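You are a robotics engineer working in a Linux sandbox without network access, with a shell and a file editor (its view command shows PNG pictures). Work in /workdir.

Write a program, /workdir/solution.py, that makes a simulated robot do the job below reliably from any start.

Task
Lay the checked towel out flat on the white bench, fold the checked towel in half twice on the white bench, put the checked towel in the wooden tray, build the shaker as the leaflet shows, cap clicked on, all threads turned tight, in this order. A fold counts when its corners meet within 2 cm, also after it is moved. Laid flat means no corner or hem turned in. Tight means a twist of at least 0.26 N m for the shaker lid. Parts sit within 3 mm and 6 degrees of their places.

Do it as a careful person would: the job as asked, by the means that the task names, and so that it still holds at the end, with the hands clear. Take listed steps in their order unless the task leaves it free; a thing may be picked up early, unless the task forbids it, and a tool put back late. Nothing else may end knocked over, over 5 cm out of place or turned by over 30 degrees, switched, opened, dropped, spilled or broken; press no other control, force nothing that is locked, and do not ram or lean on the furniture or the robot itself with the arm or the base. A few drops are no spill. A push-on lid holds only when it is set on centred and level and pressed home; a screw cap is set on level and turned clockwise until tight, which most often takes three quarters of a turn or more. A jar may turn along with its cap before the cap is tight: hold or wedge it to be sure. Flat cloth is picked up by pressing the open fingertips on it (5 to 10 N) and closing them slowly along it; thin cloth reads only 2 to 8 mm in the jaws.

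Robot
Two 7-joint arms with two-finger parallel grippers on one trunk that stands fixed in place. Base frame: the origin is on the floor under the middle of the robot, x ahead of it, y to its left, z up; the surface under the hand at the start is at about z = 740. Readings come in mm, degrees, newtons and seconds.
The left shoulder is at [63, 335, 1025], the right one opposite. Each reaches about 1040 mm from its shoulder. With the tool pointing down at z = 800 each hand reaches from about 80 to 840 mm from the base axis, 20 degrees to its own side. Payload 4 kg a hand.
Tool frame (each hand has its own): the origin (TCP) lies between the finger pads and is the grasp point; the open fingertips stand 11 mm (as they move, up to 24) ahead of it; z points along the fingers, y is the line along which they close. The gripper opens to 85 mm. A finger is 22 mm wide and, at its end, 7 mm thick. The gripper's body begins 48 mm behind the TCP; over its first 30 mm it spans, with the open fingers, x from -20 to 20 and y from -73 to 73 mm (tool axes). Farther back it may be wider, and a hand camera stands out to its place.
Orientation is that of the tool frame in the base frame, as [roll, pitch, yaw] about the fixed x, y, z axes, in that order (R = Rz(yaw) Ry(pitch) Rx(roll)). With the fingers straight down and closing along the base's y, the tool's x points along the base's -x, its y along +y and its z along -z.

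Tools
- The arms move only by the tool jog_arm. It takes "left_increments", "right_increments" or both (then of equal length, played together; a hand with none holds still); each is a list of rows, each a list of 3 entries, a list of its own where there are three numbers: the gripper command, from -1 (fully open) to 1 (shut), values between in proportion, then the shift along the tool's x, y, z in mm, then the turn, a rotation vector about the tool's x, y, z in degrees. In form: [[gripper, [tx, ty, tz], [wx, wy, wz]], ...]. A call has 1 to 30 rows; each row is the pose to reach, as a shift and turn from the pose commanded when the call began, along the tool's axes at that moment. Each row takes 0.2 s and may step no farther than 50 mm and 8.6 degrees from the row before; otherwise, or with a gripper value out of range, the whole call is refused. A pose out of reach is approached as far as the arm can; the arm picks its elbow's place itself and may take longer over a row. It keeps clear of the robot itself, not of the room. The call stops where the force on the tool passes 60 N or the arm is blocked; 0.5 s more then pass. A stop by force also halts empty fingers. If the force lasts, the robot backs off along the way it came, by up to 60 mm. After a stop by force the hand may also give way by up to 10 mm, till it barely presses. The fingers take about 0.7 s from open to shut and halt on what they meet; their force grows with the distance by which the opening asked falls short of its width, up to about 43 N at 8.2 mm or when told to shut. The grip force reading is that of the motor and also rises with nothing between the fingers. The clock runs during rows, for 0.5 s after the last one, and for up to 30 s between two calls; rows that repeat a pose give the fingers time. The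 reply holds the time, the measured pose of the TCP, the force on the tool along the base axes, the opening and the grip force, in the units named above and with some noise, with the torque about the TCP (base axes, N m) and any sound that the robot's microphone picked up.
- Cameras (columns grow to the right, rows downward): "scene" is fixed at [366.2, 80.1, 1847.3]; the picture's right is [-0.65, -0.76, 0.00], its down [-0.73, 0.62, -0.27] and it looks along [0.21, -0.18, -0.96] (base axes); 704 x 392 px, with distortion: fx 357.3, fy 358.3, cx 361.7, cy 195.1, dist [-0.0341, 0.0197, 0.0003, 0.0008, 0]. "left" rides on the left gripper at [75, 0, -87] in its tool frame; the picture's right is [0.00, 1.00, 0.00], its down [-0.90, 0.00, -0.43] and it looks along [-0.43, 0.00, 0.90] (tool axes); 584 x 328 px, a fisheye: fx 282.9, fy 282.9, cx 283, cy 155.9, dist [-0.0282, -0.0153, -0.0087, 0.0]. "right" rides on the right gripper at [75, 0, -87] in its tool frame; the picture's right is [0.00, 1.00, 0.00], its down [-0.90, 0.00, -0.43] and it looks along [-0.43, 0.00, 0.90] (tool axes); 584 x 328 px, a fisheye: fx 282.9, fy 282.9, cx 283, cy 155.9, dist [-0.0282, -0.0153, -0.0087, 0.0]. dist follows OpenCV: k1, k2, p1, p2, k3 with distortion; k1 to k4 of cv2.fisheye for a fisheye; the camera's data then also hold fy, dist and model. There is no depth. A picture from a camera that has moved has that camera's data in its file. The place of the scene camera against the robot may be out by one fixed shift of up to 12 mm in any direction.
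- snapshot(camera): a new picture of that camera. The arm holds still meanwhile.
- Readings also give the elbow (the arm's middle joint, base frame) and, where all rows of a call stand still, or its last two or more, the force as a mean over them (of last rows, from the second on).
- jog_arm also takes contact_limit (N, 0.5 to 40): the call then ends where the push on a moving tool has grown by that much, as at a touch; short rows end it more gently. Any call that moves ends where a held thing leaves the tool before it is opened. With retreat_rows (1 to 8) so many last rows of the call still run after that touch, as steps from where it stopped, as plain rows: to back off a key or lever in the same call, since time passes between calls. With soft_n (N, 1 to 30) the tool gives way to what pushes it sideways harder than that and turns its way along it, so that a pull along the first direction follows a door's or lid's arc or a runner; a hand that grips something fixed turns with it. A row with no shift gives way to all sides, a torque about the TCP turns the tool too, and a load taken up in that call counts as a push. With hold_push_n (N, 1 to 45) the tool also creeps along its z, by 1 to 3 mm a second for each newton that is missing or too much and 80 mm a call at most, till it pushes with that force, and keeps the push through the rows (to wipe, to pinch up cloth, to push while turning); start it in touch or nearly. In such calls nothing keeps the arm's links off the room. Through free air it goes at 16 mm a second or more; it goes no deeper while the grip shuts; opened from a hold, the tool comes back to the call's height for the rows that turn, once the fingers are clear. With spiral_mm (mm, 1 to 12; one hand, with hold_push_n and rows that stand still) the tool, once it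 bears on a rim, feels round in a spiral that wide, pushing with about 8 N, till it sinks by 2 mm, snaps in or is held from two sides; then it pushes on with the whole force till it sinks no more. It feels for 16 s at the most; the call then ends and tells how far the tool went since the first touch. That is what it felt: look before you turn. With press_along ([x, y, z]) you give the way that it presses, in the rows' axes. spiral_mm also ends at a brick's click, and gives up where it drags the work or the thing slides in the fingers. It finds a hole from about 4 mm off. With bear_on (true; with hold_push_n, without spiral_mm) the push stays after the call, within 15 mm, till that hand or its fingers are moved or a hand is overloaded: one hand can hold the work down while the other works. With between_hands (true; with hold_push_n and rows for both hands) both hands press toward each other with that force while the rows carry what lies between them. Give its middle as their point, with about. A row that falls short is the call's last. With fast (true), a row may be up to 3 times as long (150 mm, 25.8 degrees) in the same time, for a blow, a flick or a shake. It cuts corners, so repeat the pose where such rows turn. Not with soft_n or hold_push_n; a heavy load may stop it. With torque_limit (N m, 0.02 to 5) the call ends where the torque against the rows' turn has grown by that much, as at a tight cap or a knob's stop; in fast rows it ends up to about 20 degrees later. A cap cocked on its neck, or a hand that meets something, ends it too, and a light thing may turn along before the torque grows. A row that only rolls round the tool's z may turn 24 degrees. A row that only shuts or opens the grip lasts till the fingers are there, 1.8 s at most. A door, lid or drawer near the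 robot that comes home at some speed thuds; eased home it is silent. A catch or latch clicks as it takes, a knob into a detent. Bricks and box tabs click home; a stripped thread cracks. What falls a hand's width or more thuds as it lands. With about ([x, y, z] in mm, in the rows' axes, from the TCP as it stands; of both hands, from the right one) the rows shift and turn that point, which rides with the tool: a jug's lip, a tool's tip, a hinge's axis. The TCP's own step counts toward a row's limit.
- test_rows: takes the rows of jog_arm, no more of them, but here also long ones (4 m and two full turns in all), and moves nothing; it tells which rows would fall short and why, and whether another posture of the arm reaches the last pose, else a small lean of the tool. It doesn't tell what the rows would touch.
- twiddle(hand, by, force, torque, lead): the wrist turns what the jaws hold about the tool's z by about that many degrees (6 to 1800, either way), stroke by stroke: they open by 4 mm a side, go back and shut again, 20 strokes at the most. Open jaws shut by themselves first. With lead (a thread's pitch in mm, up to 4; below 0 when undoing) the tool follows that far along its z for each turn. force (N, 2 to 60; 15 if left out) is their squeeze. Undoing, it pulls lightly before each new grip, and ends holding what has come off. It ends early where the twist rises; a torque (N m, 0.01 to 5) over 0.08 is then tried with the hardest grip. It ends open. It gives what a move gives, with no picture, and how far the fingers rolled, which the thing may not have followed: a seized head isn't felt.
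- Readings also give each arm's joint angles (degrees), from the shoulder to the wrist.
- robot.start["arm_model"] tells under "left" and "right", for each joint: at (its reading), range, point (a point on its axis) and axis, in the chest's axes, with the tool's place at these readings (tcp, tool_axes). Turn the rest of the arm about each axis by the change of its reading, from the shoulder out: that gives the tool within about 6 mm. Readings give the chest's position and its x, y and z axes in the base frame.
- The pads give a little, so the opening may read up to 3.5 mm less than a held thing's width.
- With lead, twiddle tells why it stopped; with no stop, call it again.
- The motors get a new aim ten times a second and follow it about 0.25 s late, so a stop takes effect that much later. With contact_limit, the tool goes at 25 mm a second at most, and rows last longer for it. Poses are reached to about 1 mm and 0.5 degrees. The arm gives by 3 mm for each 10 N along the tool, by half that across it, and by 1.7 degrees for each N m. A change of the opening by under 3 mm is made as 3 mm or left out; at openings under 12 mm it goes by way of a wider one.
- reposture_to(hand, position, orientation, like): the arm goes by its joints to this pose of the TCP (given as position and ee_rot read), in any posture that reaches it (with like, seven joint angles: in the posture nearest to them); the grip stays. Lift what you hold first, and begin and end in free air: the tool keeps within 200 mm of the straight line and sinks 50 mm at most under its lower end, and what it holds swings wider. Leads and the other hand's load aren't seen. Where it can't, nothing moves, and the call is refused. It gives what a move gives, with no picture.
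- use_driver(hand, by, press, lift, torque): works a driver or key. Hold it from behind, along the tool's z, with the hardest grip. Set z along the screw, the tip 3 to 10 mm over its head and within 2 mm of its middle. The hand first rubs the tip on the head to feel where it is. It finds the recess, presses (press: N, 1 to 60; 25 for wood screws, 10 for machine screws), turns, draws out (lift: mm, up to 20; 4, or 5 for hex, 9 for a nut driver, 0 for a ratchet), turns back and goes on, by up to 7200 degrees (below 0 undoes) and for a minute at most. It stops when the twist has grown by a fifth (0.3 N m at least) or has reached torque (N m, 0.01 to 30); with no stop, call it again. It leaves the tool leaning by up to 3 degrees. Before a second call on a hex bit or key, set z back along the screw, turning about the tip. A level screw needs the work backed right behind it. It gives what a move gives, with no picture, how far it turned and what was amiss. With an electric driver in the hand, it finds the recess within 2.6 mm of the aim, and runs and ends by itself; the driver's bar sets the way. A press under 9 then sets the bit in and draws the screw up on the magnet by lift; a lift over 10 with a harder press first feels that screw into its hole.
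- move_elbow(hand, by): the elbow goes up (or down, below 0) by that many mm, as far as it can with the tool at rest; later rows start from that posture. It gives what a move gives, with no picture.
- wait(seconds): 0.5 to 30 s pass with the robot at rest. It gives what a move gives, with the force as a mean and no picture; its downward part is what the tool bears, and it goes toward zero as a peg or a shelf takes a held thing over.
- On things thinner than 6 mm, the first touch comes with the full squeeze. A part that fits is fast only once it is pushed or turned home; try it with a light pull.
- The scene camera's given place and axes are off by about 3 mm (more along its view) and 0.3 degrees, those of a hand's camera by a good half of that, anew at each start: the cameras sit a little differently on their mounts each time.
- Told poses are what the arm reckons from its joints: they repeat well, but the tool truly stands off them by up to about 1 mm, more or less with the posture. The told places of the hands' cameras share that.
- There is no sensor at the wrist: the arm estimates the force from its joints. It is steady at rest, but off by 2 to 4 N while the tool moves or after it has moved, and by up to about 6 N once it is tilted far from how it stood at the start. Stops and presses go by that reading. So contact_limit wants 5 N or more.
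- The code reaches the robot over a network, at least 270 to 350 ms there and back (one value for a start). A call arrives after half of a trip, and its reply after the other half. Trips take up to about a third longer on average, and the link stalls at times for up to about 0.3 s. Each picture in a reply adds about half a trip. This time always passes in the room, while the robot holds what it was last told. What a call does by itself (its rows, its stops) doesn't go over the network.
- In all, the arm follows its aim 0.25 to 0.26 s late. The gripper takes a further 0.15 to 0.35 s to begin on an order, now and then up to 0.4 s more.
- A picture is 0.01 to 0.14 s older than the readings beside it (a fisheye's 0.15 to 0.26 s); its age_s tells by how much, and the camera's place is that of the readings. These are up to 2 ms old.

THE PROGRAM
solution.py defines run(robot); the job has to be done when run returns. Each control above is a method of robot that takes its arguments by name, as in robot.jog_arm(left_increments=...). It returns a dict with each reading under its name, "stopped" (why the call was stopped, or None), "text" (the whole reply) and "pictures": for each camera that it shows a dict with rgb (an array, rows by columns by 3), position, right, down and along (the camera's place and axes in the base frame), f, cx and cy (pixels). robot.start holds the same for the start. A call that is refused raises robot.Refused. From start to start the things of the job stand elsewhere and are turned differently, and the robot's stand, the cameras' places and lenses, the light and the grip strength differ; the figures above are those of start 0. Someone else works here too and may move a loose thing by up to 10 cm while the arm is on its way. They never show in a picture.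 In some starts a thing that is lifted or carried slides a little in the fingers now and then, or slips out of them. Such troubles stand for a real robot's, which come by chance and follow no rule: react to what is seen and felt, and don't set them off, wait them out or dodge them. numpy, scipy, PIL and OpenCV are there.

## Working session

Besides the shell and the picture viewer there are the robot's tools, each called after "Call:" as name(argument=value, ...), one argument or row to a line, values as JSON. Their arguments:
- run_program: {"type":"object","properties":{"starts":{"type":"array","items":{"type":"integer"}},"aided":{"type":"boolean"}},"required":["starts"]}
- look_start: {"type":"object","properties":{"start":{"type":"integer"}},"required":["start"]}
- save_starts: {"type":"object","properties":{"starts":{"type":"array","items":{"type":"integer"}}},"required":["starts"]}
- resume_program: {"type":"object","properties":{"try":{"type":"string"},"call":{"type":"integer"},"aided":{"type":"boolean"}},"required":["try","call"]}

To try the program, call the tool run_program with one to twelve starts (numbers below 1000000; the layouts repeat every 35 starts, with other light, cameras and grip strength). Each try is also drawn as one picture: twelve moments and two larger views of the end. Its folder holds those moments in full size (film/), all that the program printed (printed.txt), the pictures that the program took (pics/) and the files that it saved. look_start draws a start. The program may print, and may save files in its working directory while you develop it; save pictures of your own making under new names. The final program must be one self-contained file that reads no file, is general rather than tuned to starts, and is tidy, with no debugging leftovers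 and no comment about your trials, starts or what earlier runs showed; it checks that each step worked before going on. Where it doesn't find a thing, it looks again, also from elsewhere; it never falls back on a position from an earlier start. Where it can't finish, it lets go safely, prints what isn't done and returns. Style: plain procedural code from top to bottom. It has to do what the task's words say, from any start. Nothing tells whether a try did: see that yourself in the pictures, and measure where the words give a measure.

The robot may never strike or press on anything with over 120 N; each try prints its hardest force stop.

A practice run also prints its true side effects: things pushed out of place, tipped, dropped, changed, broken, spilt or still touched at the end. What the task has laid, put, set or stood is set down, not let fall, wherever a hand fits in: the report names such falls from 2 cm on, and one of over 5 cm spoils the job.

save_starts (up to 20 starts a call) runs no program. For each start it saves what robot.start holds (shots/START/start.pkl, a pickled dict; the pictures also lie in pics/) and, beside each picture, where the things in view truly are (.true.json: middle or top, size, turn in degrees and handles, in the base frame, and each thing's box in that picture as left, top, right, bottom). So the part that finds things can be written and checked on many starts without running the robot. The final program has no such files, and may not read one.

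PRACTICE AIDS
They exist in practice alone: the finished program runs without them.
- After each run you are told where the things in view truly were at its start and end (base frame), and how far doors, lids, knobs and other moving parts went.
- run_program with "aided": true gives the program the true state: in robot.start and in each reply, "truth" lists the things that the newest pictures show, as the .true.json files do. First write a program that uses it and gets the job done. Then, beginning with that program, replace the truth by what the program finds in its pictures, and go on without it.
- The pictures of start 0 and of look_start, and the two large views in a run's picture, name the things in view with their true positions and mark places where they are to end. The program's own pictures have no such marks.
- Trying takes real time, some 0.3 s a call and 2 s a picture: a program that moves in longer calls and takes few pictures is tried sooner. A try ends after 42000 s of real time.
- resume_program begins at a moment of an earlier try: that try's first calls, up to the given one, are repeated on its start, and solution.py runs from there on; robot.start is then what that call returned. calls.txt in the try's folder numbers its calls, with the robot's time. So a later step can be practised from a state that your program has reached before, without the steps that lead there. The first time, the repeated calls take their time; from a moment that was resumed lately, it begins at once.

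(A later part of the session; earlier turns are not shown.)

```bash
cd /workdir; cat src/z_dev.py src/variants.py build.py; cat shl.sh lg2.sh sm3.py ld.py ov2.py
```

```text
import time, traceback
LOG = open("log.txt", "w")
DEV = dict(n=0, pics=0, tag="", t0=time.time())
SHORT = {"wire mixing ball": "ball", "strainer": "strainer", "carry ring": "ring", "shaker lid": "lid", "spout cap": "cap", "shaker bottle": "bottle"}


def log(*a):
    print(*a, file=LOG, flush=True)


def log_reply(control, arguments, reply):
    DEV["n"] += 1
    who = [f.name for f in traceback.extract_stack()[:-2] if f.name not in ("play", "move", "call")][-2:]
    for h in HANDS:
        if arguments.get("hand") == h or h + "_increments" in arguments:
            log(DEV["n"], "t", reply["t"], h[0], reply[h + "_position"], [round(v) for v in reply[h + "_ee_rot"]], "F", reply[h + "_force"], "gap", reply[h + "_finger_gap"], reply[h + "_finger_force"], "q", [round(v) for v in reply[h + "_joint angles"]], "el", [round(v) for v in reply[h + "_elbow"]], "/".join(who), reply["stopped"] or "")
    for text in reply["text"].split("\n"):
        if text and not text.startswith(("t:", "left_", "right_", "chest", "left joints allow", "right joints allow", "hardest", "stops so far", "stopped")):
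            log("    !!", text)


def mark(tag):
    DEV["tag"] = tag


def log_snap(hand, reply):
    DEV["n"] += 1
    log(DEV["n"], "snap", hand, gap(hand), DEV["tag"])
    for t in reply.get("truth", []):
        if t["name"] == "checked towel":
            log("   TW", DEV["tag"], DEV["n"], [[int(a) for a in c] for c in t["own_corners"]], t["lies_open"], t["top_z"])
        elif t["name"] in SHORT:
            log("   AT", SHORT[t["name"]], t["centre"], t["tilt"], t["yaw"], t["foot_top_z"])
        elif t["name"] == "linen tray":
            log("   TR", t["top"], t["yaw"] + 90)


def tw(tag, hand):
    mark(tag)
    snap(hand)
    mark("")


def which(robot):
    st = robot.start
    v = np.array(st["left_position"][:2] + st["right_position"][:2] + list(st["pictures"]["scene"]["position"]) + list(st["pictures"]["right"]["position"]) + list(st["pictures"]["left"]["position"]))
    s = min(TAB, key=lambda s: np.linalg.norm(np.array(TAB[s]) - v))
    return s if np.linalg.norm(np.array(TAB[s]) - v) < 2 else None


def dump_towel():
    p = np.array([scene["edge"] + 200, scene["middle"][1] - 280, 1000])
    rise(); swing("right", p, lean("right", p, 0))
    p = np.r_[scene["middle"] + [0, 100], 1000]
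    move("left", np.r_[max(pos("left")[0], 380), pos("left")[1], 960]); swing("left", p, lean("left", p, -90)); jaws("left", 85)
    outline = towel_outline([snap("left")], scene["middle"], 330)
    if outline is not None and outline.mean(0)[1] < tray_rim(0, 500):
        c = outline[np.linalg.norm(outline - outline.mean(0), axis=1).argmin()]
        pinch({"left": (c, -90)}, 60)
        sweep({"left": np.r_[c, 1130]}, 9)
        sweep({"left": np.r_[scene["tray"][0] + [0, 60], 1130]}, 9)
        sweep({"left": np.r_[scene["tray"][0] + [0, 40], 830]}, 8)
        let_go(["left"], 50, 160)


def dev_run(steps):
    s = which(now["robot"])
    v = VARIANTS.get(s, {})
    globals().update(v)
    log("    >> variant", s, v)
    try:
        try:
            if v.get("SKIP"):
                make_room(find_scene())
                raise Trouble("skipped")
            for name, step in steps[:4]:
                log("    >> STEP", name, now["reply"]["t"])
                step()
        except Trouble as e:
            log("    !! TROUBLE", e, [f.name for f in traceback.extract_tb(e.__traceback__)])
            print("TROUBLE", e)
            if not v.get("SKIP"):
                tw("trouble", "left"); snap("right")
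                let_go_safely()
            if not TOWEL_ONLY:
                dump_towel()
        if not TOWEL_ONLY:
            log("    >> STEP shaker", now["reply"]["t"])
            build_shaker()
        log("    >> STEP end", now["reply"]["t"])
    except Exception as e:
        log("    !! EXC", traceback.format_exc())
        print("EXC", traceback.format_exc().split("\n")[-2][:100])
        let_go_safely()
TOWEL_ONLY = False
V = lambda over, lean, at: dict(OVER=over, LEAN=lean, GRIP_AT=at)
VARIANTS = {0: V(0, 45, 78), 1: V(8, 45, 40), 3: V(16, 35, 78), 9: V(0, 35, 40), 11: V(8, 35, 78), 12: V(16, 45, 40),
            16: V(0, 45, 78), 17: V(8, 35, 40), 22: V(8, 45, 78), 29: V(0, 35, 40), 30: V(16, 35, 78), 8: V(8, 45, 55)}
import sys,re
src=''.join(open('/workdir/src/'+f).read() for f in('a_motion.py','b_eyes.py','c_towel.py','d_shaker.py'))
if sys.argv[1]=='dev':
    src+=open('/workdir/src/z_dev.py').read()+'\n\n'+open('/workdir/which.py').readline()+open('/workdir/src/variants.py').read()
else:
    src=''.join(l for l in src.splitlines(True) if not l.rstrip().endswith('#dev'))
open(sys.argv[2] if len(sys.argv)>2 else '/workdir/solution.py','w').write(src)
#!/bin/bash
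# shaker notes of a run
sed -n '/STEP shaker/,$p' $1/log.txt | grep -E '^    (>>|!!)' | grep -v -E '>> seen|fingers rolled|strokes' | sed -E 's/^ +//; s/np.float64//g; s/array//g; s/(\.[0-9])[0-9]+/\1/g; s/ +/ /g; s/^>> //' | cut -c1-${2:-90} | tr '\n' ';'; echo
#!/bin/bash
# lg2.sh run from_call to_call
awk -v a=$2 -v b=$3 '/^[0-9]+ /{n=$1} n>=a && n<=b' $1/log.txt | grep -v -E '^   (AT|TR) ' | sed -E 's/ q \[[^]]*\] el \[[^]]*\]//; s/stopped in //; s/the force on the tool changed by as much as was asked/TOUCH/' | cut -c1-${4:-170}
import sys,re,json,numpy as np,itertools
for run in sys.argv[1:]:
    print('\n==',run[-11:],end=' ');last=None
    for l in open(run+'/log.txt'):
        m=re.match(r'\s+TW (.*) (\d+) (\[\[.*\]\]) (\S+) (\S+)',l)
        if m:
            T=np.array(json.loads(m[3]));d=lambda i,j,n=2:','.join('%d'%v for v in(T[i]-T[j])[:n])
            if last==(m[1],int(m[2])-1): continue
            last=(m[1],int(m[2]))
            if m[1]=='flat': print('flat',m[4],*['%d'%np.linalg.norm(T[i]-T[j]) for i,j in((0,1),(3,2),(0,3),(1,2))],end='; ')
            elif m[1] in('f1',): print('f1 AD',d(0,3),'BC',d(1,2),end='')
            elif m[1] in('c shut',): print('\n  ',m[1],'AD',d(0,3,3),'z',T[0][2],'AB',d(0,1),'BC',d(1,2),end='')
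            elif m[1] in('f2 pull','f2 laid','f2 open','packet','t pushed','t pinched','t laid','end'): print('\n  ',m[1],'A-C',d(0,2,3),'D-C',d(3,2,3),'B-C',d(1,2),'C',T[2][:2],'max %d'%max(np.linalg.norm(a-b) for a,b in itertools.combinations(T,2)),end='')
        elif re.search('>> (scoop|overhang|outer|corners|rod end|base|variant)',l): print(' [',re.sub(r'array|\.\d*|dtype=float64','',l.strip()[3:]),']',end='')
        elif re.search('TROUBLE|meet|Refus|Error|REFUSED',l): print('\n    !!',l.strip()[-90:],end='')
    print()
import sys,os,importlib.util,glob,re,json,warnings,numpy as np,cv2
sys.path.insert(0,'/workdir');warnings.simplefilter('ignore')
from lib0 import loadpic,truth
from mont import mont
m=type(sys)('m')
exec(''.join(open('/workdir/src/'+f).read() for f in('a_motion.py','b_eyes.py','c_towel.py','d_shaker.py')),m.__dict__)
m.log=lambda *a:None;m.mark=lambda t:None
def shots(run):
    fs=sorted(glob.glob(run+'/pics/*.png'))[3:];out=[]
    for l in open(run+'/log.txt'):
        k=re.match(r'(\d+) snap (\w+) (\S+) (.*)',l)
        if k:
            if len(out)>=len(fs): break
            out.append(dict(f=fs[len(out)],n=int(k[1]),cam=k[2],gap=float(k[3]),tag=k[4].strip(),at={},run=run))
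        k=re.match(r'\s+TW .* (\[\[.*\]\]) (\S+) (\S+)',l)
        if k: out[-1].update(T=np.array(json.loads(k[1])),open=float(k[2]),top=float(k[3]))
        k=re.match(r'\s+AT (\w+) (\[.*?\]) (\S+) (\S+) (\[.*?\])',l)
        if k: out[-1]['at'][k[1]]=(np.array(json.loads(k[2])),float(k[3]),float(k[4]),json.loads(k[5]))
        k=re.match(r'\s+TR (\[.*?\]) (\S+)',l)
        if k: out[-1]['tray']=(np.array(json.loads(k[1])),float(k[2]))
    return out
def pic(d): return m.prepared(loadpic(d['f']),d['gap'])
def tagged(run,tag): return [d for d in shots(run) if d['tag']==tag]
from ld import *
def ortho(ds,c,half=260,z=743,step=1.5,marks=(),label=''):
    pts=m.grid(c,half,z,step);ims=[];ws=[]
    for d in ds:
        p=pic(d);im=m.sample(p,pts);dist=np.linalg.norm(pts[...,:2]-p['position'][:2],axis=-1)
        ims.append(np.nan_to_num(im));ws.append(np.isfinite(im).all(-1)/(1+(dist/100)**8))
    ws=np.array(ws)+1e-12;im=(np.array(ims)*ws[...,None]).sum(0)/ws.sum(0)[...,None]
    im=np.ascontiguousarray(np.uint8(np.clip(im*220,0,255))[::-1,::-1,::-1]);n=im.shape[0]
    px=lambda q:(int(round(n-1-(q[1]-c[1]+half)/step)),int(round(n-1-(q[0]-c[0]+half)/step)))
    d=ds[-1]
    if 'T' in d:
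        for q,t in zip(d['T'],'ABCD'): cv2.circle(im,px(q),3,(0,0,255),-1);cv2.putText(im,t,px(q),0,0.45,(0,0,255),1)
    for q,col in marks: cv2.drawMarker(im,px(q),col,cv2.MARKER_CROSS,8,1)
    cv2.putText(im,label,(2,12),0,0.45,(255,0,255),1)
    return im
def sheet(ims,cols,out='/tmp/v.png'):
    h=max(i.shape[0] for i in ims);w=max(i.shape[1] for i in ims)
    ims=[np.pad(i,((0,h-i.shape[0]),(0,w-i.shape[1]),(0,0))) for i in ims]
    while len(ims)%cols: ims.append(np.zeros_like(ims[0]))
    cv2.imwrite(out,np.vstack([np.hstack(ims[i:i+cols]) for i in range(0,len(ims),cols)]))
def runs(n): return sorted(glob.glob(f'/workdir/runs/{n:03d}_start*'),key=lambda r:int(r.split('start')[-1]))
def st(r): return int(r.split('start')[-1])
def bench(r): return np.array(truth(st(r)%35)['white bench']['top'][:2])
def pairs(r,tags):
    S=shots(r);return [(a,b) for a,b in zip(S,S[1:]) if a['tag']==b['tag'] and a['tag'] in tags and a['cam']=='left' and b['cam']=='right' and b['n']==a['n']+1]
```

```bash
cd /workdir; for s in 0 1 22 9; do grep -E "STEP" runs/030_start$s/log.txt | tr '\n' ' '; echo; done; grep -n -E "raise|close bottle" runs/030_start8/log.txt runs/030_start29/log.txt | cut -c1-200
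```

```text
    >> STEP laying the towel flat 0.0     >> STEP shaker 233.9     >> STEP end 559.2 
    >> STEP laying the towel flat 0.0     >> STEP shaker 155.2     >> STEP end 462.8 
    >> STEP laying the towel flat 0.0     >> STEP the first fold 119.7     >> STEP the second fold 154.9     >> STEP putting the towel in the tray 244.2     >> STEP shaker 299.0 
    >> STEP laying the towel flat 0.0     >> STEP the first fold 101.6     >> STEP the second fold 130.6     >> STEP putting the towel in the tray 209.2     >> STEP shaker 266.6     >> STEP end 636.9 
runs/030_start8/log.txt:377:108 snap right 85.1 close bottle
runs/030_start8/log.txt:378:   TW close bottle 108 [[374, 105, 1], [444, -186, 15], [264, -254, 1], [390, -57, 22]] 0.37 38.0
runs/030_start8/log.txt:386:    >> close bottle (array([ 775.82984838, -422.39887463,  771.        ]), 90, np.float64(10.91772028064571))
runs/030_start8/log.txt:387:109 t 269.6 r [782.6, -421.1, 910.4] [180, -4, 11] F [-0.1, -0.2, 1.4] gap 85.1 0.1 q [-8, 70, 0, 10, -2, 96, 19] el [452, -389, 1166] raise_bottle/swing 
runs/030_start8/log.txt:388:110 t 271.0 r [783.2, -420.8, 843.7] [180, -4, 11] F [1.1, -0.4, 1.1] gap 85.1 0.4 q [-8, 70, 0, 23, -1, 83, 19] el [451, -389, 1170] stand_bottle/raise_bottle 
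runs/030_start8/log.txt:389:111 t 274.7 r [786.6, -420.0, 771.4] [180, -4, 11] F [0.0, -1.2, 1.4] gap 85.1 0.1 q [-8, 74, 0, 27, -2, 75, 19] el [460, -389, 1141] stand_bottle/raise_bottle 
runs/030_start8/log.txt:390:112 t 276.8 r [786.6, -420.1, 771.0] [180, -4, 11] F [0.9, -1.4, 1.8] gap 56.0 31.5 q [-8, 74, 0, 27, -2, 75, 19] el [460, -389, 1140] raise_bottle/jaws 
runs/030_start8/log.txt:391:    >> raise 94 -4 10.91772028064571 56.0
runs/030_start8/log.txt:392:113 t 278.7 r [762.6, -420.2, 860.3] [180, -4, 11] F [0.6, -0.4, -1.1] gap 56.0 31.8 q [-8, 64, 0, 34, -1, 79, 19] el [434, -388, 1210] stand_bottle/raise_bottle 
runs/030_start8/log.txt:393:114 t 282.1 r [519.3, -119.8, 891.3] [-180, -4, 0] F [0.3, -0.9, 0.0] gap 56.0 31.6 q [27, 32, 3, 92, 0, 51, -24] el [263, -231, 1380] stand_bottle/raise_bottle 
runs/030_start8/log.txt:394:115 t 284.2 r [520.7, -118.4, 786.7] [-180, -4, 0] F [0.6, -1.6, 1.7] gap 56.0 31.1 q [27, 42, 3, 97, -1, 37, -25] el [315, -205, 1335] stand_bottle/raise_bottle 
runs/030_start8/log.txt:395:116 t 287.0 r [520.9, -118.4, 771.2] [-180, -4, 0] F [-1.5, -0.4, 3.7] gap 56.0 31.7 q [27, 44, 3, 98, -1, 34, -25] el [323, -201, 1327] raise_bottle/sink stopped in row 10
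runs/030_start8/log.txt:396:117 t 288.6 r [520.9, -118.4, 771.2] [-180, -4, 0] F [0.4, 0.9, 1.3] gap 85.1 0.1 q [27, 44, 3, 98, -1, 34, -25] el [323, -201, 1327] raise_bottle/jaws 
runs/030_start8/log.txt:397:118 t 290.3 r [515.7, -118.7, 840.4] [-180, -4, 0] F [1.3, -0.1, -0.6] gap 85.1 0.0 q [28, 37, 3, 96, 0, 44, -25] el [285, -218, 1362] stand_bottle/raise_bottle 
runs/030_start8/log.txt:398:119 t 292.5 r [515.4, -118.9, 1001.0] [-180, -4, 0] F [1.8, 1.6, -0.6] gap 85.1 0.0 q [28, 26, 3, 82, 0, 69, -25] el [223, -250, 1404] raise_bottle/rise 
runs/030_start8/log.txt:400:121 snap right 85.1 close bottle
runs/030_start8/log.txt:401:   TW close bottle 121 [[374, 105, 1], [444, -186, 15], [264, -254, 1], [390, -57, 22]] 0.37 38.0
runs/030_start8/log.txt:409:    >> close bottle (array([ 507.91580335, -118.88285002,  771.        ]), 90, np.float64(0.0064365262302317205))
runs/030_start8/log.txt:410:122 t 297.5 r [557.3, -118.9, 900.2] [180, 32, 0] F [-0.1, -1.7, 0.8] gap 85.1 0.1 q [17, 65, -2, 32, -9, 113, -20] el [427, -222, 1201] raise_bottle/swing 
runs/030_start8/log.txt:411:123 t 298.8 r [556.7, -119.0, 831.0] [180, 32, 0] F [2.9, 0.8, 2.0] gap 85.1 0.2 q [17, 69, -2, 37, -8, 105, -18] el [436, -219, 1178] stand_bottle/raise_bottle 
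runs/030_start8/log.txt:412:124 t 302.3 r [520.8, -117.9, 772.1] [180, 32, 0] F [2.3, -1.4, 1.3] gap 85.1 0.1 q [19, 67, 0, 53, -9, 91, -16] el [429, -212, 1190] stand_bottle/raise_bottle 
runs/030_start8/log.txt:413:125 t 304.5 r [521.0, -118.0, 772.4] [180, 32, 0] F [2.1, -1.8, 0.7] gap 56.3 31.7 q [19, 67, 0, 53, -9, 91, -16] el [429, -212, 1190] raise_bottle/jaws 
runs/030_start8/log.txt:414:    >> raise 58 32 0.0064365262302317205 56.3
runs/030_start8/log.txt:415:126 t 306.3 r [494.9, -119.7, 861.0] [180, 32, 0] F [1.5, -0.1, -0.6] gap 56.3 32.0 q [19, 56, -1, 59, -9, 95, -18] el [393, -221, 1257] stand_bottle/raise_bottle 
runs/030_start8/log.txt:416:127 t 307.4 r [495.9, -119.6, 860.7] [180, 32, 0] F [1.5, -2.0, -0.2] gap 56.3 31.7 q [19, 56, -1, 59, -9, 95, -18] el [393, -221, 1258] stand_bottle/raise_bottle 
runs/030_start8/log.txt:418:128 t 309.5 r [586.3, -106.7, 848.1] [180, 32, 0] F [1.3, 0.8, -0.2] gap 56.3 31.6 q [17, 77, -12, 15, 0, 118, -22] el [454, -218, 1120] stand_bottle/raise_bottle 
runs/030_start8/log.txt:420:129 t 313.2 r [587.1, -106.1, 816.1] [-180, 31, 0] F [0.0, -0.6, 1.0] gap 56.3 31.4 q [16, 78, -12, 18, 0, 113, -22] el [457, -219, 1112] raise_bottle/sink 
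runs/030_start8/log.txt:421:130 t 314.8 r [587.1, -106.1, 816.5] [-180, 31, 0] F [0.5, 0.5, 2.8] gap 85.1 0.1 q [16, 78, -12, 18, 0, 113, -22] el [456, -219, 1112] raise_bottle/jaws 
runs/030_start8/log.txt:422:131 t 316.1 r [592.9, -106.9, 830.8] [-180, 31, 0] F [0.3, 1.0, 1.2] gap 85.1 0.0 q [17, 79, -12, 13, 0, 117, -21] el [457, -217, 1105] stand_bottle/raise_bottle 
runs/030_start8/log.txt:424:132 t 317.1 r [590.5, -107.2, 849.7] [-180, 31, 0] F [0.8, -0.6, -0.5] gap 85.1 0.0 q [17, 77, -12, 15, 0, 117, -22] el [454, -219, 1122] raise_bottle/rise 
runs/030_start8/log.txt:431:136 snap right 85.1 close bottle
runs/030_start8/log.txt:432:   TW close bottle 136 [[374, 105, 1], [444, -186, 15], [264, -254, 1], [390, -57, 22]] 0.37 38.0
runs/030_start8/log.txt:440:    >> close bottle (array([577.19920182, -94.54913674, 771.        ]), 90, np.float64(0.08679538421904454))
runs/030_start8/log.txt:442:137 t 325.4 r [595.4, -108.6, 991.3] [-178, 1, 0] F [33.7, -11.1, -11.0] gap 85.1 0.0 q [21, 40, 0, 58, -2, 82, -20] el [315, -240, 1347] raise_bottle/swing 
runs/030_start8/log.txt:444:138 t 329.1 r [595.4, -105.7, 975.1] [-177, 4, 0] F [24.7, -11.6, -8.0] gap 85.1 0.1 q [-3, 58, -72, 55, 49, 96, -49] el [414, -356, 1250] stand_bottle/raise_bottle 
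runs/030_start8/log.txt:446:139 t 330.2 r [596.4, -105.4, 970.6] [-177, 4, 0] F [24.9, -10.4, -2.7] gap 85.1 0.1 q [-3, 58, -72, 55, 50, 95, -49] el [415, -358, 1250] stand_bottle/raise_bottle 
runs/030_start8/log.txt:448:140 t 332.2 r [596.9, -105.4, 970.4] [-177, 4, 0] F [25.5, -10.7, -4.1] gap 0.0 23.2 q [-3, 58, -72, 55, 50, 95, -49] el [415, -357, 1250] raise_bottle/jaws 
runs/030_start8/log.txt:449:    >> raise 62 28 0.08679538421904454 0.0
runs/030_start8/log.txt:450:141 t 334.3 r [597.0, -105.4, 970.2] [-177, 4, 0] F [26.1, -11.9, -4.8] gap 85.1 0.2 q [-3, 58, -71, 55, 49, 95, -48] el [415, -357, 1250] raise_bottle/jaws 
runs/030_start8/log.txt:451:142 t 337.2 r [594.9, -106.0, 1014.9] [-178, 4, 0] F [21.9, -17.3, -18.6] gap 85.1 0.0 q [0, 68, -102, 48, 75, 114, -55] el [446, -346, 1191] stand_bottle/raise_bottle 
runs/030_start8/log.txt:452:143 t 338.3 r [595.3, -106.0, 1017.8] [-178, 4, 0] F [22.9, -17.2, -18.9] gap 85.1 0.1 q [0, 67, -102, 48, 75, 114, -55] el [445, -346, 1193] raise_bottle/rise 
runs/030_start8/log.txt:455:145 snap right 85.1 close bottle
runs/030_start8/log.txt:456:   TW close bottle 145 [[374, 105, 1], [444, -186, 15], [264, -254, 1], [390, -57, 22]] 0.37 38.0
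runs/030_start8/log.txt:464:    >> close bottle (array([577.45020082, -94.53747496, 771.        ]), 90, np.float64(0.07517498607990092))
runs/030_start8/log.txt:466:146 t 341.4 r [595.4, -106.3, 1019.0] [-178, 4, 0] F [22.0, -17.0, -18.6] gap 85.1 0.1 q [-1, 67, -102, 49, 75, 114, -55] el [445, -347, 1195] raise_bottle/swing 
runs/030_start8/log.txt:468:147 t 342.4 r [595.5, -106.4, 1019.3] [-178, 4, 0] F [22.0, -16.8, -18.6] gap 85.1 0.0 q [-1, 67, -102, 49, 75, 114, -55] el [445, -347, 1195] stand_bottle/raise_bottle 
runs/030_start8/log.txt:470:148 t 343.5 r [595.4, -106.5, 1019.4] [-178, 4, 0] F [22.3, -16.9, -18.5] gap 85.1 0.1 q [-1, 67, -102, 49, 75, 114, -55] el [445, -348, 1195] stand_bottle/raise_bottle 
runs/030_start8/log.txt:472:149 t 345.9 r [595.8, -107.0, 1020.8] [-178, 3, 0] F [22.2, -16.9, -18.1] gap 0.0 18.6 q [-1, 67, -102, 49, 75, 114, -55] el [444, -348, 1197] raise_bottle/jaws 
runs/030_start8/log.txt:473:    >> raise 62 28 0.07517498607990092 0.0
runs/030_start8/log.txt:474:150 t 348.0 r [595.8, -107.2, 1022.9] [-178, 3, 0] F [22.8, -18.9, -18.4] gap 85.1 0.2 q [-1, 66, -102, 49, 75, 114, -55] el [443, -348, 1199] raise_bottle/jaws 
runs/030_start8/log.txt:475:151 t 350.2 r [596.7, -105.0, 1023.5] [-178, 7, 0] F [1.6, 0.7, 0.1] gap 85.1 0.0 q [2, 64, -90, 41, 65, 113, -49] el [434, -329, 1218] stand_bottle/raise_bottle stopped in
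runs/030_start8/log.txt:485:    raise_bottle(middle, tilt, az)
runs/030_start8/log.txt:487:  File "solution.py", line 1289, in raise_bottle
runs/030_start8/log.txt:495:    raise Trouble("an arm met something on its way")
runs/030_start29/log.txt:367:117 snap right 84.8 close bottle
runs/030_start29/log.txt:368:   TW close bottle 117 [[427, 112, 1], [371, -65, 4], [362, -193, 13], [451, 86, 4]] 0.26 49.0
runs/030_start29/log.txt:376:    >> close bottle (array([ 790.10038395, -308.16714728,  790.68684664]), np.float64(73.8770373371431), np.float64(-6.762264562760095))
runs/030_start29/log.txt:378:118 t 259.8 r [793.7, -308.5, 942.7] [-180, -6, -5] F [2.5, 0.2, 0.6] gap 84.8 0.0 q [2, 71, 2, 2, -2, 100, -7] el [458, -322, 1160] raise_bottle/swing 
runs/030_start29/log.txt:380:119 t 261.2 r [795.2, -309.1, 865.9] [-180, -5, -7] F [1.9, 0.5, 1.4] gap 84.8 0.4 q [2, 69, 2, 21, -1, 84, -8] el [453, -321, 1176] stand_bottle/raise_bottle 
runs/030_start29/log.txt:381:120 t 264.8 r [800.4, -309.7, 793.8] [-180, -5, -7] F [0.9, 1.6, 2.4] gap 84.8 0.1 q [2, 73, 2, 26, -1, 76, -8] el [462, -321, 1148] stand_bottle/raise_bottle 
runs/030_start29/log.txt:382:121 t 266.9 r [800.9, -309.9, 794.3] [-180, -5, -7] F [1.6, 2.1, 2.3] gap 55.9 41.7 q [2, 73, 2, 25, -2, 77, -8] el [463, -321, 1147] raise_bottle/jaws 
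runs/030_start29/log.txt:383:    >> raise 79.0 -5.1229626628569065 -6.762264562760095 55.9
runs/030_start29/log.txt:384:122 t 268.8 r [776.8, -309.5, 883.3] [-180, -5, -7] F [3.2, 1.1, -0.2] gap 55.9 41.2 q [2, 63, 2, 31, -1, 81, -8] el [436, -321, 1214] stand_bottle/raise_bottle 
runs/030_start29/log.txt:385:123 t 272.0 r [519.6, -94.3, 890.0] [180, 11, 0] F [1.5, 0.5, 0.9] gap 55.9 41.3 q [23, 43, -2, 73, -3, 74, -24] el [326, -222, 1332] stand_bottle/raise_bottle 
runs/030_start29/log.txt:386:124 t 276.0 r [519.5, -93.9, 786.7] [180, 11, 0] F [1.8, 0.8, 1.4] gap 55.9 41.2 q [-1, 64, -55, 77, 44, 72, -56] el [437, -345, 1212] stand_bottle/raise_bottle 
runs/030_start29/log.txt:387:125 t 278.6 r [519.7, -94.0, 772.1] [180, 11, 0] F [0.2, 0.0, 0.9] gap 55.9 40.8 q [-1, 66, -54, 77, 44, 71, -56] el [441, -343, 1204] raise_bottle/sink stopped in row 9 (
runs/030_start29/log.txt:388:126 t 280.2 r [519.6, -94.1, 772.0] [180, 11, 0] F [-0.1, 0.0, 0.4] gap 85.3 0.1 q [-1, 66, -54, 77, 44, 71, -56] el [441, -343, 1204] raise_bottle/jaws 
runs/030_start29/log.txt:389:127 t 282.6 r [531.0, -93.9, 841.4] [180, 11, 0] F [0.1, 2.2, -0.4] gap 85.3 0.0 q [-5, 70, -75, 72, 56, 89, -62] el [451, -372, 1176] stand_bottle/raise_bottle 
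runs/030_start29/log.txt:390:128 t 284.6 r [530.5, -93.1, 999.7] [180, 11, 0] F [-0.9, 0.4, 1.1] gap 85.3 0.1 q [-1, 59, -81, 57, 50, 106, -57] el [418, -349, 1246] raise_bottle/rise 
runs/030_start29/log.txt:392:130 snap right 85.3 close bottle
runs/030_start29/log.txt:393:   TW close bottle 130 [[427, 112, 1], [371, -65, 4], [362, -193, 13], [451, 86, 4]] 0.26 49.0
runs/030_start29/log.txt:401:    >> close bottle (array([ 505.05034303, -107.63537073,  771.        ]), 90, np.float64(0.3337323380651469))
runs/030_start29/log.txt:402:131 t 291.1 r [553.8, -107.0, 899.4] [180, 32, 0] F [0.0, -0.4, 2.5] gap 85.3 0.0 q [19, 65, 0, 32, -10, 113, -20] el [424, -212, 1200] raise_bottle/swing 
runs/030_start29/log.txt:403:132 t 292.2 r [553.5, -107.5, 830.8] [-180, 32, 0] F [0.4, 0.6, 2.9] gap 85.3 0.1 q [18, 69, 0, 37, -10, 105, -18] el [434, -211, 1177] stand_bottle/raise_bottle 
runs/030_start29/log.txt:404:133 t 295.7 r [518.9, -107.4, 772.8] [-180, 32, 0] F [1.9, 2.5, 1.3] gap 85.3 0.0 q [19, 67, 0, 52, -10, 91, -17] el [428, -207, 1188] stand_bottle/raise_bottle 
runs/030_start29/log.txt:405:134 t 297.8 r [519.1, -107.7, 773.0] [-180, 32, 0] F [1.9, 2.1, 1.6] gap 55.9 41.5 q [19, 67, 0, 52, -10, 91, -17] el [428, -207, 1189] raise_bottle/jaws 
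runs/030_start29/log.txt:406:    >> raise 58 32 0.3337323380651469 55.9
runs/030_start29/log.txt:407:135 t 299.6 r [492.0, -107.6, 860.8] [-180, 32, 0] F [1.9, 2.8, -1.4] gap 55.9 41.9 q [20, 57, -1, 58, -10, 95, -19] el [392, -215, 1256] stand_bottle/raise_bottle 
runs/030_start29/log.txt:408:136 t 303.1 r [639.9, -73.3, 890.1] [-180, -58, -10] F [-2.3, -1.4, 0.1] gap 55.9 41.3 q [81, 60, 62, 109, 12, -4, -76] el [128, 31, 1230] stand_bottle/raise_bottle 
runs/030_start29/log.txt:409:137 t 304.5 r [640.1, -74.3, 842.1] [-180, -58, -10] F [0.7, 0.4, -1.2] gap 55.9 41.7 q [80, 67, 61, 110, 8, -8, -78] el [136, 52, 1185] stand_bottle/raise_bottle 
runs/030_start29/log.txt:410:138 t 306.8 r [640.3, -74.8, 830.4] [-180, -58, -10] F [1.6, -0.2, 0.8] gap 55.9 41.5 q [80, 68, 61, 109, 7, -8, -78] el [138, 56, 1174] raise_bottle/sink stopped in row 7
runs/030_start29/log.txt:411:139 t 308.4 r [640.3, -74.8, 830.4] [-180, -58, -10] F [1.7, -0.2, 0.6] gap 85.3 0.0 q [80, 68, 61, 109, 7, -8, -78] el [138, 56, 1174] raise_bottle/jaws 
runs/030_start29/log.txt:412:140 t 310.0 r [589.5, -66.0, 872.5] [-180, -58, -10] F [1.5, -0.4, 0.9] gap 85.3 0.1 q [88, 62, 64, 115, 7, -5, -76] el [80, 45, 1214] stand_bottle/raise_bottle 
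runs/030_start29/log.txt:413:141 t 311.8 r [590.1, -65.7, 999.4] [-180, -58, -10] F [0.5, -1.4, -0.1] gap 85.3 0.0 q [92, 45, 70, 111, 13, 10, -67] el [57, -27, 1317] raise_bottle/rise 
runs/030_start29/log.txt:416:144 snap right 85.3 close bottle
runs/030_start29/log.txt:417:   TW close bottle 144 [[427, 112, 1], [371, -65, 4], [362, -193, 13], [451, 86, 4]] 0.26 49.0
runs/030_start29/log.txt:425:    >> close bottle (array([646.2381146 , -74.63054803, 817.        ]), 0, 0)
runs/030_start29/log.txt:436:153 snap right 85.3 close bottle
runs/030_start29/log.txt:437:   TW close bottle 153 [[427, 112, 1], [371, -65, 4], [362, -193, 13], [451, 86, 4]] 0.26 49.0
runs/030_start29/log.txt:445:    >> close bottle (array([630.89203443, -74.1317505 , 817.        ]), 0, 0)
runs/030_start29/log.txt:457:162 snap right 85.3 close bottle
runs/030_start29/log.txt:458:   TW close bottle 162 [[427, 112, 1], [371, -65, 4], [362, -193, 13], [451, 86, 4]] 0.26 49.0
runs/030_start29/log.txt:466:    >> close bottle (array([630.92737509, -73.50894628, 817.        ]), 0, 0)
runs/030_start29/log.txt:474:169 snap right 85.3 close bottle
runs/030_start29/log.txt:475:   TW close bottle 169 [[427, 112, 1], [371, -65, 4], [362, -193, 13], [451, 86, 4]] 0.26 49.0
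runs/030_start29/log.txt:483:    >> close bottle (array([631.15315929, -74.05796487, 817.        ]), 0, 0)
runs/030_start29/log.txt:495:178 snap right 85.3 close bottle
runs/030_start29/log.txt:496:   TW close bottle 178 [[427, 112, 1], [371, -65, 4], [362, -193, 13], [451, 86, 4]] 0.26 49.0
runs/030_start29/log.txt:504:    >> close bottle (array([630.63676835, -73.21988067, 817.        ]), 0, 0)
runs/030_start29/log.txt:512:185 snap right 85.3 close bottle
runs/030_start29/log.txt:513:   TW close bottle 185 [[427, 112, 1], [371, -65, 4], [362, -193, 13], [451, 86, 4]] 0.26 49.0
runs/030_start29/log.txt:521:    >> close bottle (array([630.72708652, -73.4171696 , 817.        ]), 0, 0)
runs/030_start29/log.txt:533:194 snap right 85.3 close bottle
runs/030_start29/log.txt:534:   TW close bottle 194 [[427, 112, 1], [371, -65, 4], [362, -193, 13], [451, 86, 4]] 0.26 49.0
runs/030_start29/log.txt:542:    >> close bottle (array([631.16807292, -73.57584058, 817.        ]), 0, 0)
runs/030_start29/log.txt:553:203 snap right 85.3 close bottle
runs/030_start29/log.txt:554:   TW close bottle 203 [[427, 112, 1], [371, -65, 4], [362, -193, 13], [451, 86, 4]] 0.26 49.0
runs/030_start29/log.txt:562:    >> close bottle (array([630.86940191, -72.93723329, 817.        ]), 0, 0)
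runs/030_start29/log.txt:577:    raise Trouble("the bottle could not be stood up and held")
```

```bash
cd /workdir; sed -n '416,421p;423,430p;441,445p' runs/030_start8/log.txt | cut -c1-260 | grep -v -E '^   (AT|TR|TW)'; echo; sed -n '425,456p' runs/030_start29/log.txt | grep -v -E '^   (AT|TR|TW)' | cut -c1-240; python3 - <<'E'
import pickle
s=pickle.load(open('/workdir/shots/0/start.pkl','rb'));print(s['arm_model']['right']['range'])
E
```

```text
127 t 307.4 r [495.9, -119.6, 860.7] [180, 32, 0] F [1.5, -2.0, -0.2] gap 56.3 31.7 q [19, 56, -1, 59, -9, 95, -18] el [393, -221, 1258] stand_bottle/raise_bottle 
    !! right hand out of reach, approached as far as the arm can: row 1 (row 1: the arm would meet the other arm; short by 11.0 mm and 7.0 degrees)
128 t 309.5 r [586.3, -106.7, 848.1] [180, 32, 0] F [1.3, 0.8, -0.2] gap 56.3 31.6 q [17, 77, -12, 15, 0, 118, -22] el [454, -218, 1120] stand_bottle/raise_bottle 
    !! right hand out of reach, approached as far as the arm can: row 6 (row 6: joint 6 at its end (1 is at the shoulder); short by 18.0 mm and 0.0 degrees)
129 t 313.2 r [587.1, -106.1, 816.1] [-180, 31, 0] F [0.0, -0.6, 1.0] gap 56.3 31.4 q [16, 78, -12, 18, 0, 113, -22] el [457, -219, 1112] raise_bottle/sink 
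130 t 314.8 r [587.1, -106.1, 816.5] [-180, 31, 0] F [0.5, 0.5, 2.8] gap 85.1 0.1 q [16, 78, -12, 18, 0, 113, -22] el [456, -219, 1112] raise_bottle/jaws 
    !! right hand out of reach, approached as far as the arm can: row 2 (row 2: joint 6 at its end (1 is at the shoulder); short by 18.0 mm and 0.0 degrees)
132 t 317.1 r [590.5, -107.2, 849.7] [-180, 31, 0] F [0.8, -0.6, -0.5] gap 85.1 0.0 q [17, 77, -12, 15, 0, 117, -22] el [454, -219, 1122] raise_bottle/rise 
    !! right hand out of reach, approached as far as the arm can: row 1 (row 1: joint 6 at its end (1 is at the shoulder); short by 10.0 mm and 0.0 degrees)
133 t 319.8 r [590.7, -108.4, 891.7] [-178, 29, 0] F [0.0, 0.4, 1.3] gap 85.1 0.1 q [18, 71, 2, 18, -13, 118, -20] el [441, -214, 1160] locate_bottle/fly 
    !! right hand out of reach, approached as far as the arm can: row 2 (row 2: joint 6 at its end (1 is at the shoulder); short by 38.0 mm and 2.0 degrees)
    >> REFUSED swing right [ 587. -106.  990.]
134 t 321.9 r [591.4, -116.3, 975.7] [180, 6, -2] F [24.9, -4.5, -17.6] gap 85.1 0.0 q [23, 44, 6, 55, -6, 87, -20] el [329, -220, 1329] fly/swing 
135 t 323.4 r [595.1, -109.6, 991.0] [-178, 1, 0] F [34.4, -10.6, -10.7] gap 85.1 0.1 q [21, 40, 0, 59, -2, 81, -20] el [313, -240, 1349] locate_bottle/fly 
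    >> REFUSED swing right [622. -94. 903.]
137 t 325.4 r [595.4, -108.6, 991.3] [-178, 1, 0] F [33.7, -11.1, -11.0] gap 85.1 0.0 q [21, 40, 0, 58, -2, 82, -20] el [315, -240, 1347] raise_bottle/swing 
    !! right hand out of reach, approached as far as the arm can: row 1 (row 1: the arm would meet the other arm; short by 20.0 mm and 6.0 degrees)
138 t 329.1 r [595.4, -105.7, 975.1] [-177, 4, 0] F [24.7, -11.6, -8.0] gap 85.1 0.1 q [-3, 58, -72, 55, 49, 96, -49] el [414, -356, 1250] stand_bottle/raise_bottle 
    !! right hand out of reach, approached as far as the arm can: row 1 (row 1: the arm would meet the other arm; short by 20.0 mm and 3.0 degrees)

    >> close bottle (array([646.2381146 , -74.63054803, 817.        ]), 0, 0)
145 t 320.4 r [646.3, -74.2, 925.3] [-180, 0, 0] F [0.2, 0.8, 2.0] gap 85.3 0.1 q [23, 52, -1, 48, 1, 80, -24] el [365, -205, 1287] stand_bottle/shift_bottle 
146 t 324.6 r [645.8, -74.8, 858.5] [-180, 0, 0] F [-0.8, 0.3, 2.4] gap 85.3 0.1 q [23, 54, -1, 55, 1, 71, -24] el [376, -201, 1270] stand_bottle/shift_bottle 
147 t 326.9 r [645.8, -74.8, 858.6] [-180, 0, 0] F [-0.9, 0.3, 2.7] gap 57.7 41.4 q [23, 54, -1, 55, 1, 71, -24] el [376, -201, 1271] shift_bottle/jaws 
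148 t 328.2 r [631.1, -75.0, 878.3] [-180, 0, 0] F [0.9, 2.0, 1.2] gap 57.7 41.6 q [24, 51, -1, 58, 1, 71, -24] el [362, -204, 1289] shift_bottle/bring 
    !! right hand out of reach, approached as far as the arm can: row 2 (row 2: the arm would meet the other arm; short by 7.0 mm and 0.0 degrees)
149 t 333.5 r [631.2, -74.7, 866.0] [-180, 0, 0] F [1.0, 1.7, 0.5] gap 57.7 41.1 q [0, 77, -90, 57, 79, 98, -58] el [468, -339, 1128] shift_bottle/sink 
    !! right hand out of reach, approached as far as the arm can: row 7 (row 7: the arm would meet the other arm; short by 5.0 mm and 0.0 degrees)
150 t 335.1 r [631.3, -74.7, 866.2] [-180, 0, 0] F [1.0, 1.7, 1.3] gap 85.3 0.2 q [0, 77, -90, 57, 79, 98, -58] el [468, -339, 1129] shift_bottle/jaws 
151 t 337.1 r [630.8, -74.7, 990.0] [-180, 0, 0] F [2.6, 0.2, 0.1] gap 85.3 0.1 q [5, 66, -88, 42, 72, 107, -50] el [441, -305, 1203] shift_bottle/rise 
152 t 338.1 r [632.0, -74.2, 989.9] [180, 0, 0] F [1.3, -0.2, -0.3] gap 85.3 0.2 q [6, 66, -88, 42, 72, 107, -50] el [440, -304, 1203] locate_bottle/fly 
153 snap right 85.3 close bottle
    >> close bottle (array([630.89203443, -74.1317505 , 817.        ]), 0, 0)
154 t 339.8 r [630.8, -74.5, 925.1] [180, 0, 0] F [1.4, 0.6, -0.2] gap 85.3 0.0 q [2, 71, -88, 51, 73, 101, -55] el [455, -327, 1171] stand_bottle/shift_bottle 
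155 t 343.0 r [630.7, -73.9, 868.6] [180, 0, 0] F [1.2, 0.0, 2.3] gap 85.3 0.1 q [0, 75, -86, 56, 75, 96, -57] el [464, -338, 1142] stand_bottle/shift_bottle 
    !! right hand out of reach, approached as far as the arm can: row 5 (row 5: the arm would meet the other arm; short by 11.0 mm and 0.0 degrees)
156 t 345.1 r [630.6, -73.9, 868.7] [180, 0, 0] F [1.4, 0.0, 2.5] gap 57.7 41.2 q [0, 75, -86, 56, 75, 96, -57] el [464, -338, 1142] shift_bottle/jaws 
157 t 346.2 r [630.6, -74.3, 878.1] [180, 0, 0] F [1.5, 0.3, -0.2] gap 57.7 41.1 q [1, 74, -86, 56, 74, 96, -57] el [462, -337, 1148] shift_bottle/bring 
    !! right hand out of reach, approached as far as the arm can: row 2 (row 2: the arm would meet the other arm; short by 25.0 mm and 0.0 degrees)
158 t 349.3 r [630.6, -73.9, 868.7] [180, 0, 0] F [1.0, 2.1, 0.7] gap 57.7 41.1 q [4, 88, -117, 57, 103, 114, -58] el [480, -317, 1048] shift_bottle/sink 
    !! right hand out of reach, approached as far as the arm can: row 6 (row 6: the arm would meet the other arm; short by 5.0 mm and 0.0 degrees)
159 t 350.9 r [630.6, -73.8, 868.8] [180, 0, 0] F [0.9, 2.2, 0.7] gap 85.3 0.0 q [4, 88, -117, 57, 103, 114, -58] el [480, -317, 1048] shift_bottle/jaws 
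160 t 353.4 r [630.5, -74.5, 988.4] [180, 0, 0] F [-0.4, 1.4, 1.2] gap 85.3 0.1 q [6, 70, -100, 42, 83, 112, -52] el [452, -302, 1177] shift_bottle/rise 
161 t 354.4 r [631.1, -73.8, 990.8] [-180, 0, 0] F [0.9, 0.4, 0.5] gap 85.3 0.1 q [6, 69, -98, 42, 81, 111, -51] el [450, -302, 1182] locate_bottle/fly 
[[-175.0, 175.0], [-126.0, 126.0], [-175.0, 175.0], [2.0, 145.0], [-175.0, 175.0], [-117.0, 117.0], [-175.0, 175.0]]
```

```bash
cd /workdir; grep -n "^def " old_solution_029.py | tr '\n' ' ' | cut -c1-2500; echo; awk '/^def lay_flat|^def flatten|^def lift2|^def lift1/,/^def fold/' old_solution_029.py | head -90
```

```text
13:def log(*a): 17:def rotz(deg): 21:def rotv(v): 25:def down(yaw): 29:def note(reply, hands=("left", "right")): 40:def pos(hand): 44:def rot(hand): 48:def gap(hand): 52:def force(hand): 56:def joints(hand): 60:def grip_for(mm): 64:def forward(hand, q): 77:def posture(hand, p, r, q0=None): 97:def by_joints(hand, q, p=None, r=None): 103:def repose(hand, p, r): 115:def tip_reach(g): 119:def rows_for(hand, path): 124:def play(paths, **kw): 141:def line(p0, r0, p, r, g, step=45, n=None): 147:def move(hand, p=None, r=None, g=None, step=45, **kw): 152:def snap(cam): 158:def init(robot): 167:def run(robot): 176:def which(robot): 180:def tru(name,reply=None): 183:def tw(tag='',cam=None): 190:def unit(v): 192:def yaw_for(axis,near): 195:def mirror(p,a,b): 200:def project(pic, points): 215:def sample(pic, points, image=None): 223:def grid(centre, half, z, step): 229:def dark_checks(pic, z): 246:def lattice(pics, z): 280:def disc(mm, step=2.0): 285:def towel_mask(pics, centre, z, half=300): 309:def far_edge(mask, points): 328:def azimuth(hand, p): 333:def heading(deg): 337:def lean(hand, p, yaw, base=(0, 0, 0)): 349:def tip(hand): 353:def tip_pose(hand, t, yaw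, base=(0, 0, 0), g=0): 358:def glide(goals, g=None): 363:def both_to(goals, g=None): 372:def pinch(spots, g0, push=7): 388:def clamp(hands): 397:def take(spots, gs, push=7): 407:def sweep(curves, n, yaws={}, bases={}): 425:def straight(to): 429:def trail(to, power=1.35): 433:def let_go(hands, g=30, up=90): 437:def unpinch(hands, out, shift=24, push=6, g1=43): 444:def look(c, tag, z=1000): 454:def unfold(o, v): 492:def fold1(o, v, T, edge): 515:def scoop(h, p, yaw, inward, g0, inset, thick, push=6, share=0.5): 531:def check_at(L, i, j): 538:def rod_ends(): 547:def end_check(pic, guess, u, w, side): 557:def side_pose(h, t, phi): 564:def by_finger(t, r, g, side): 568:def under_grip(h, p, inward, r, b, room, g0, out=16): 588:def carry(knots, n): 601:def press(h, p, phi, n, via=785, keep=False): 609:def slide_off(h, way, g=13): 614:def smooth(h, p, n, sweep_in, force_n, keep=False): 623:def fold2(o, v, T, edge): 704:def stow(o, v, T, c0, e, n, edge): 730:def main(robot): 
```

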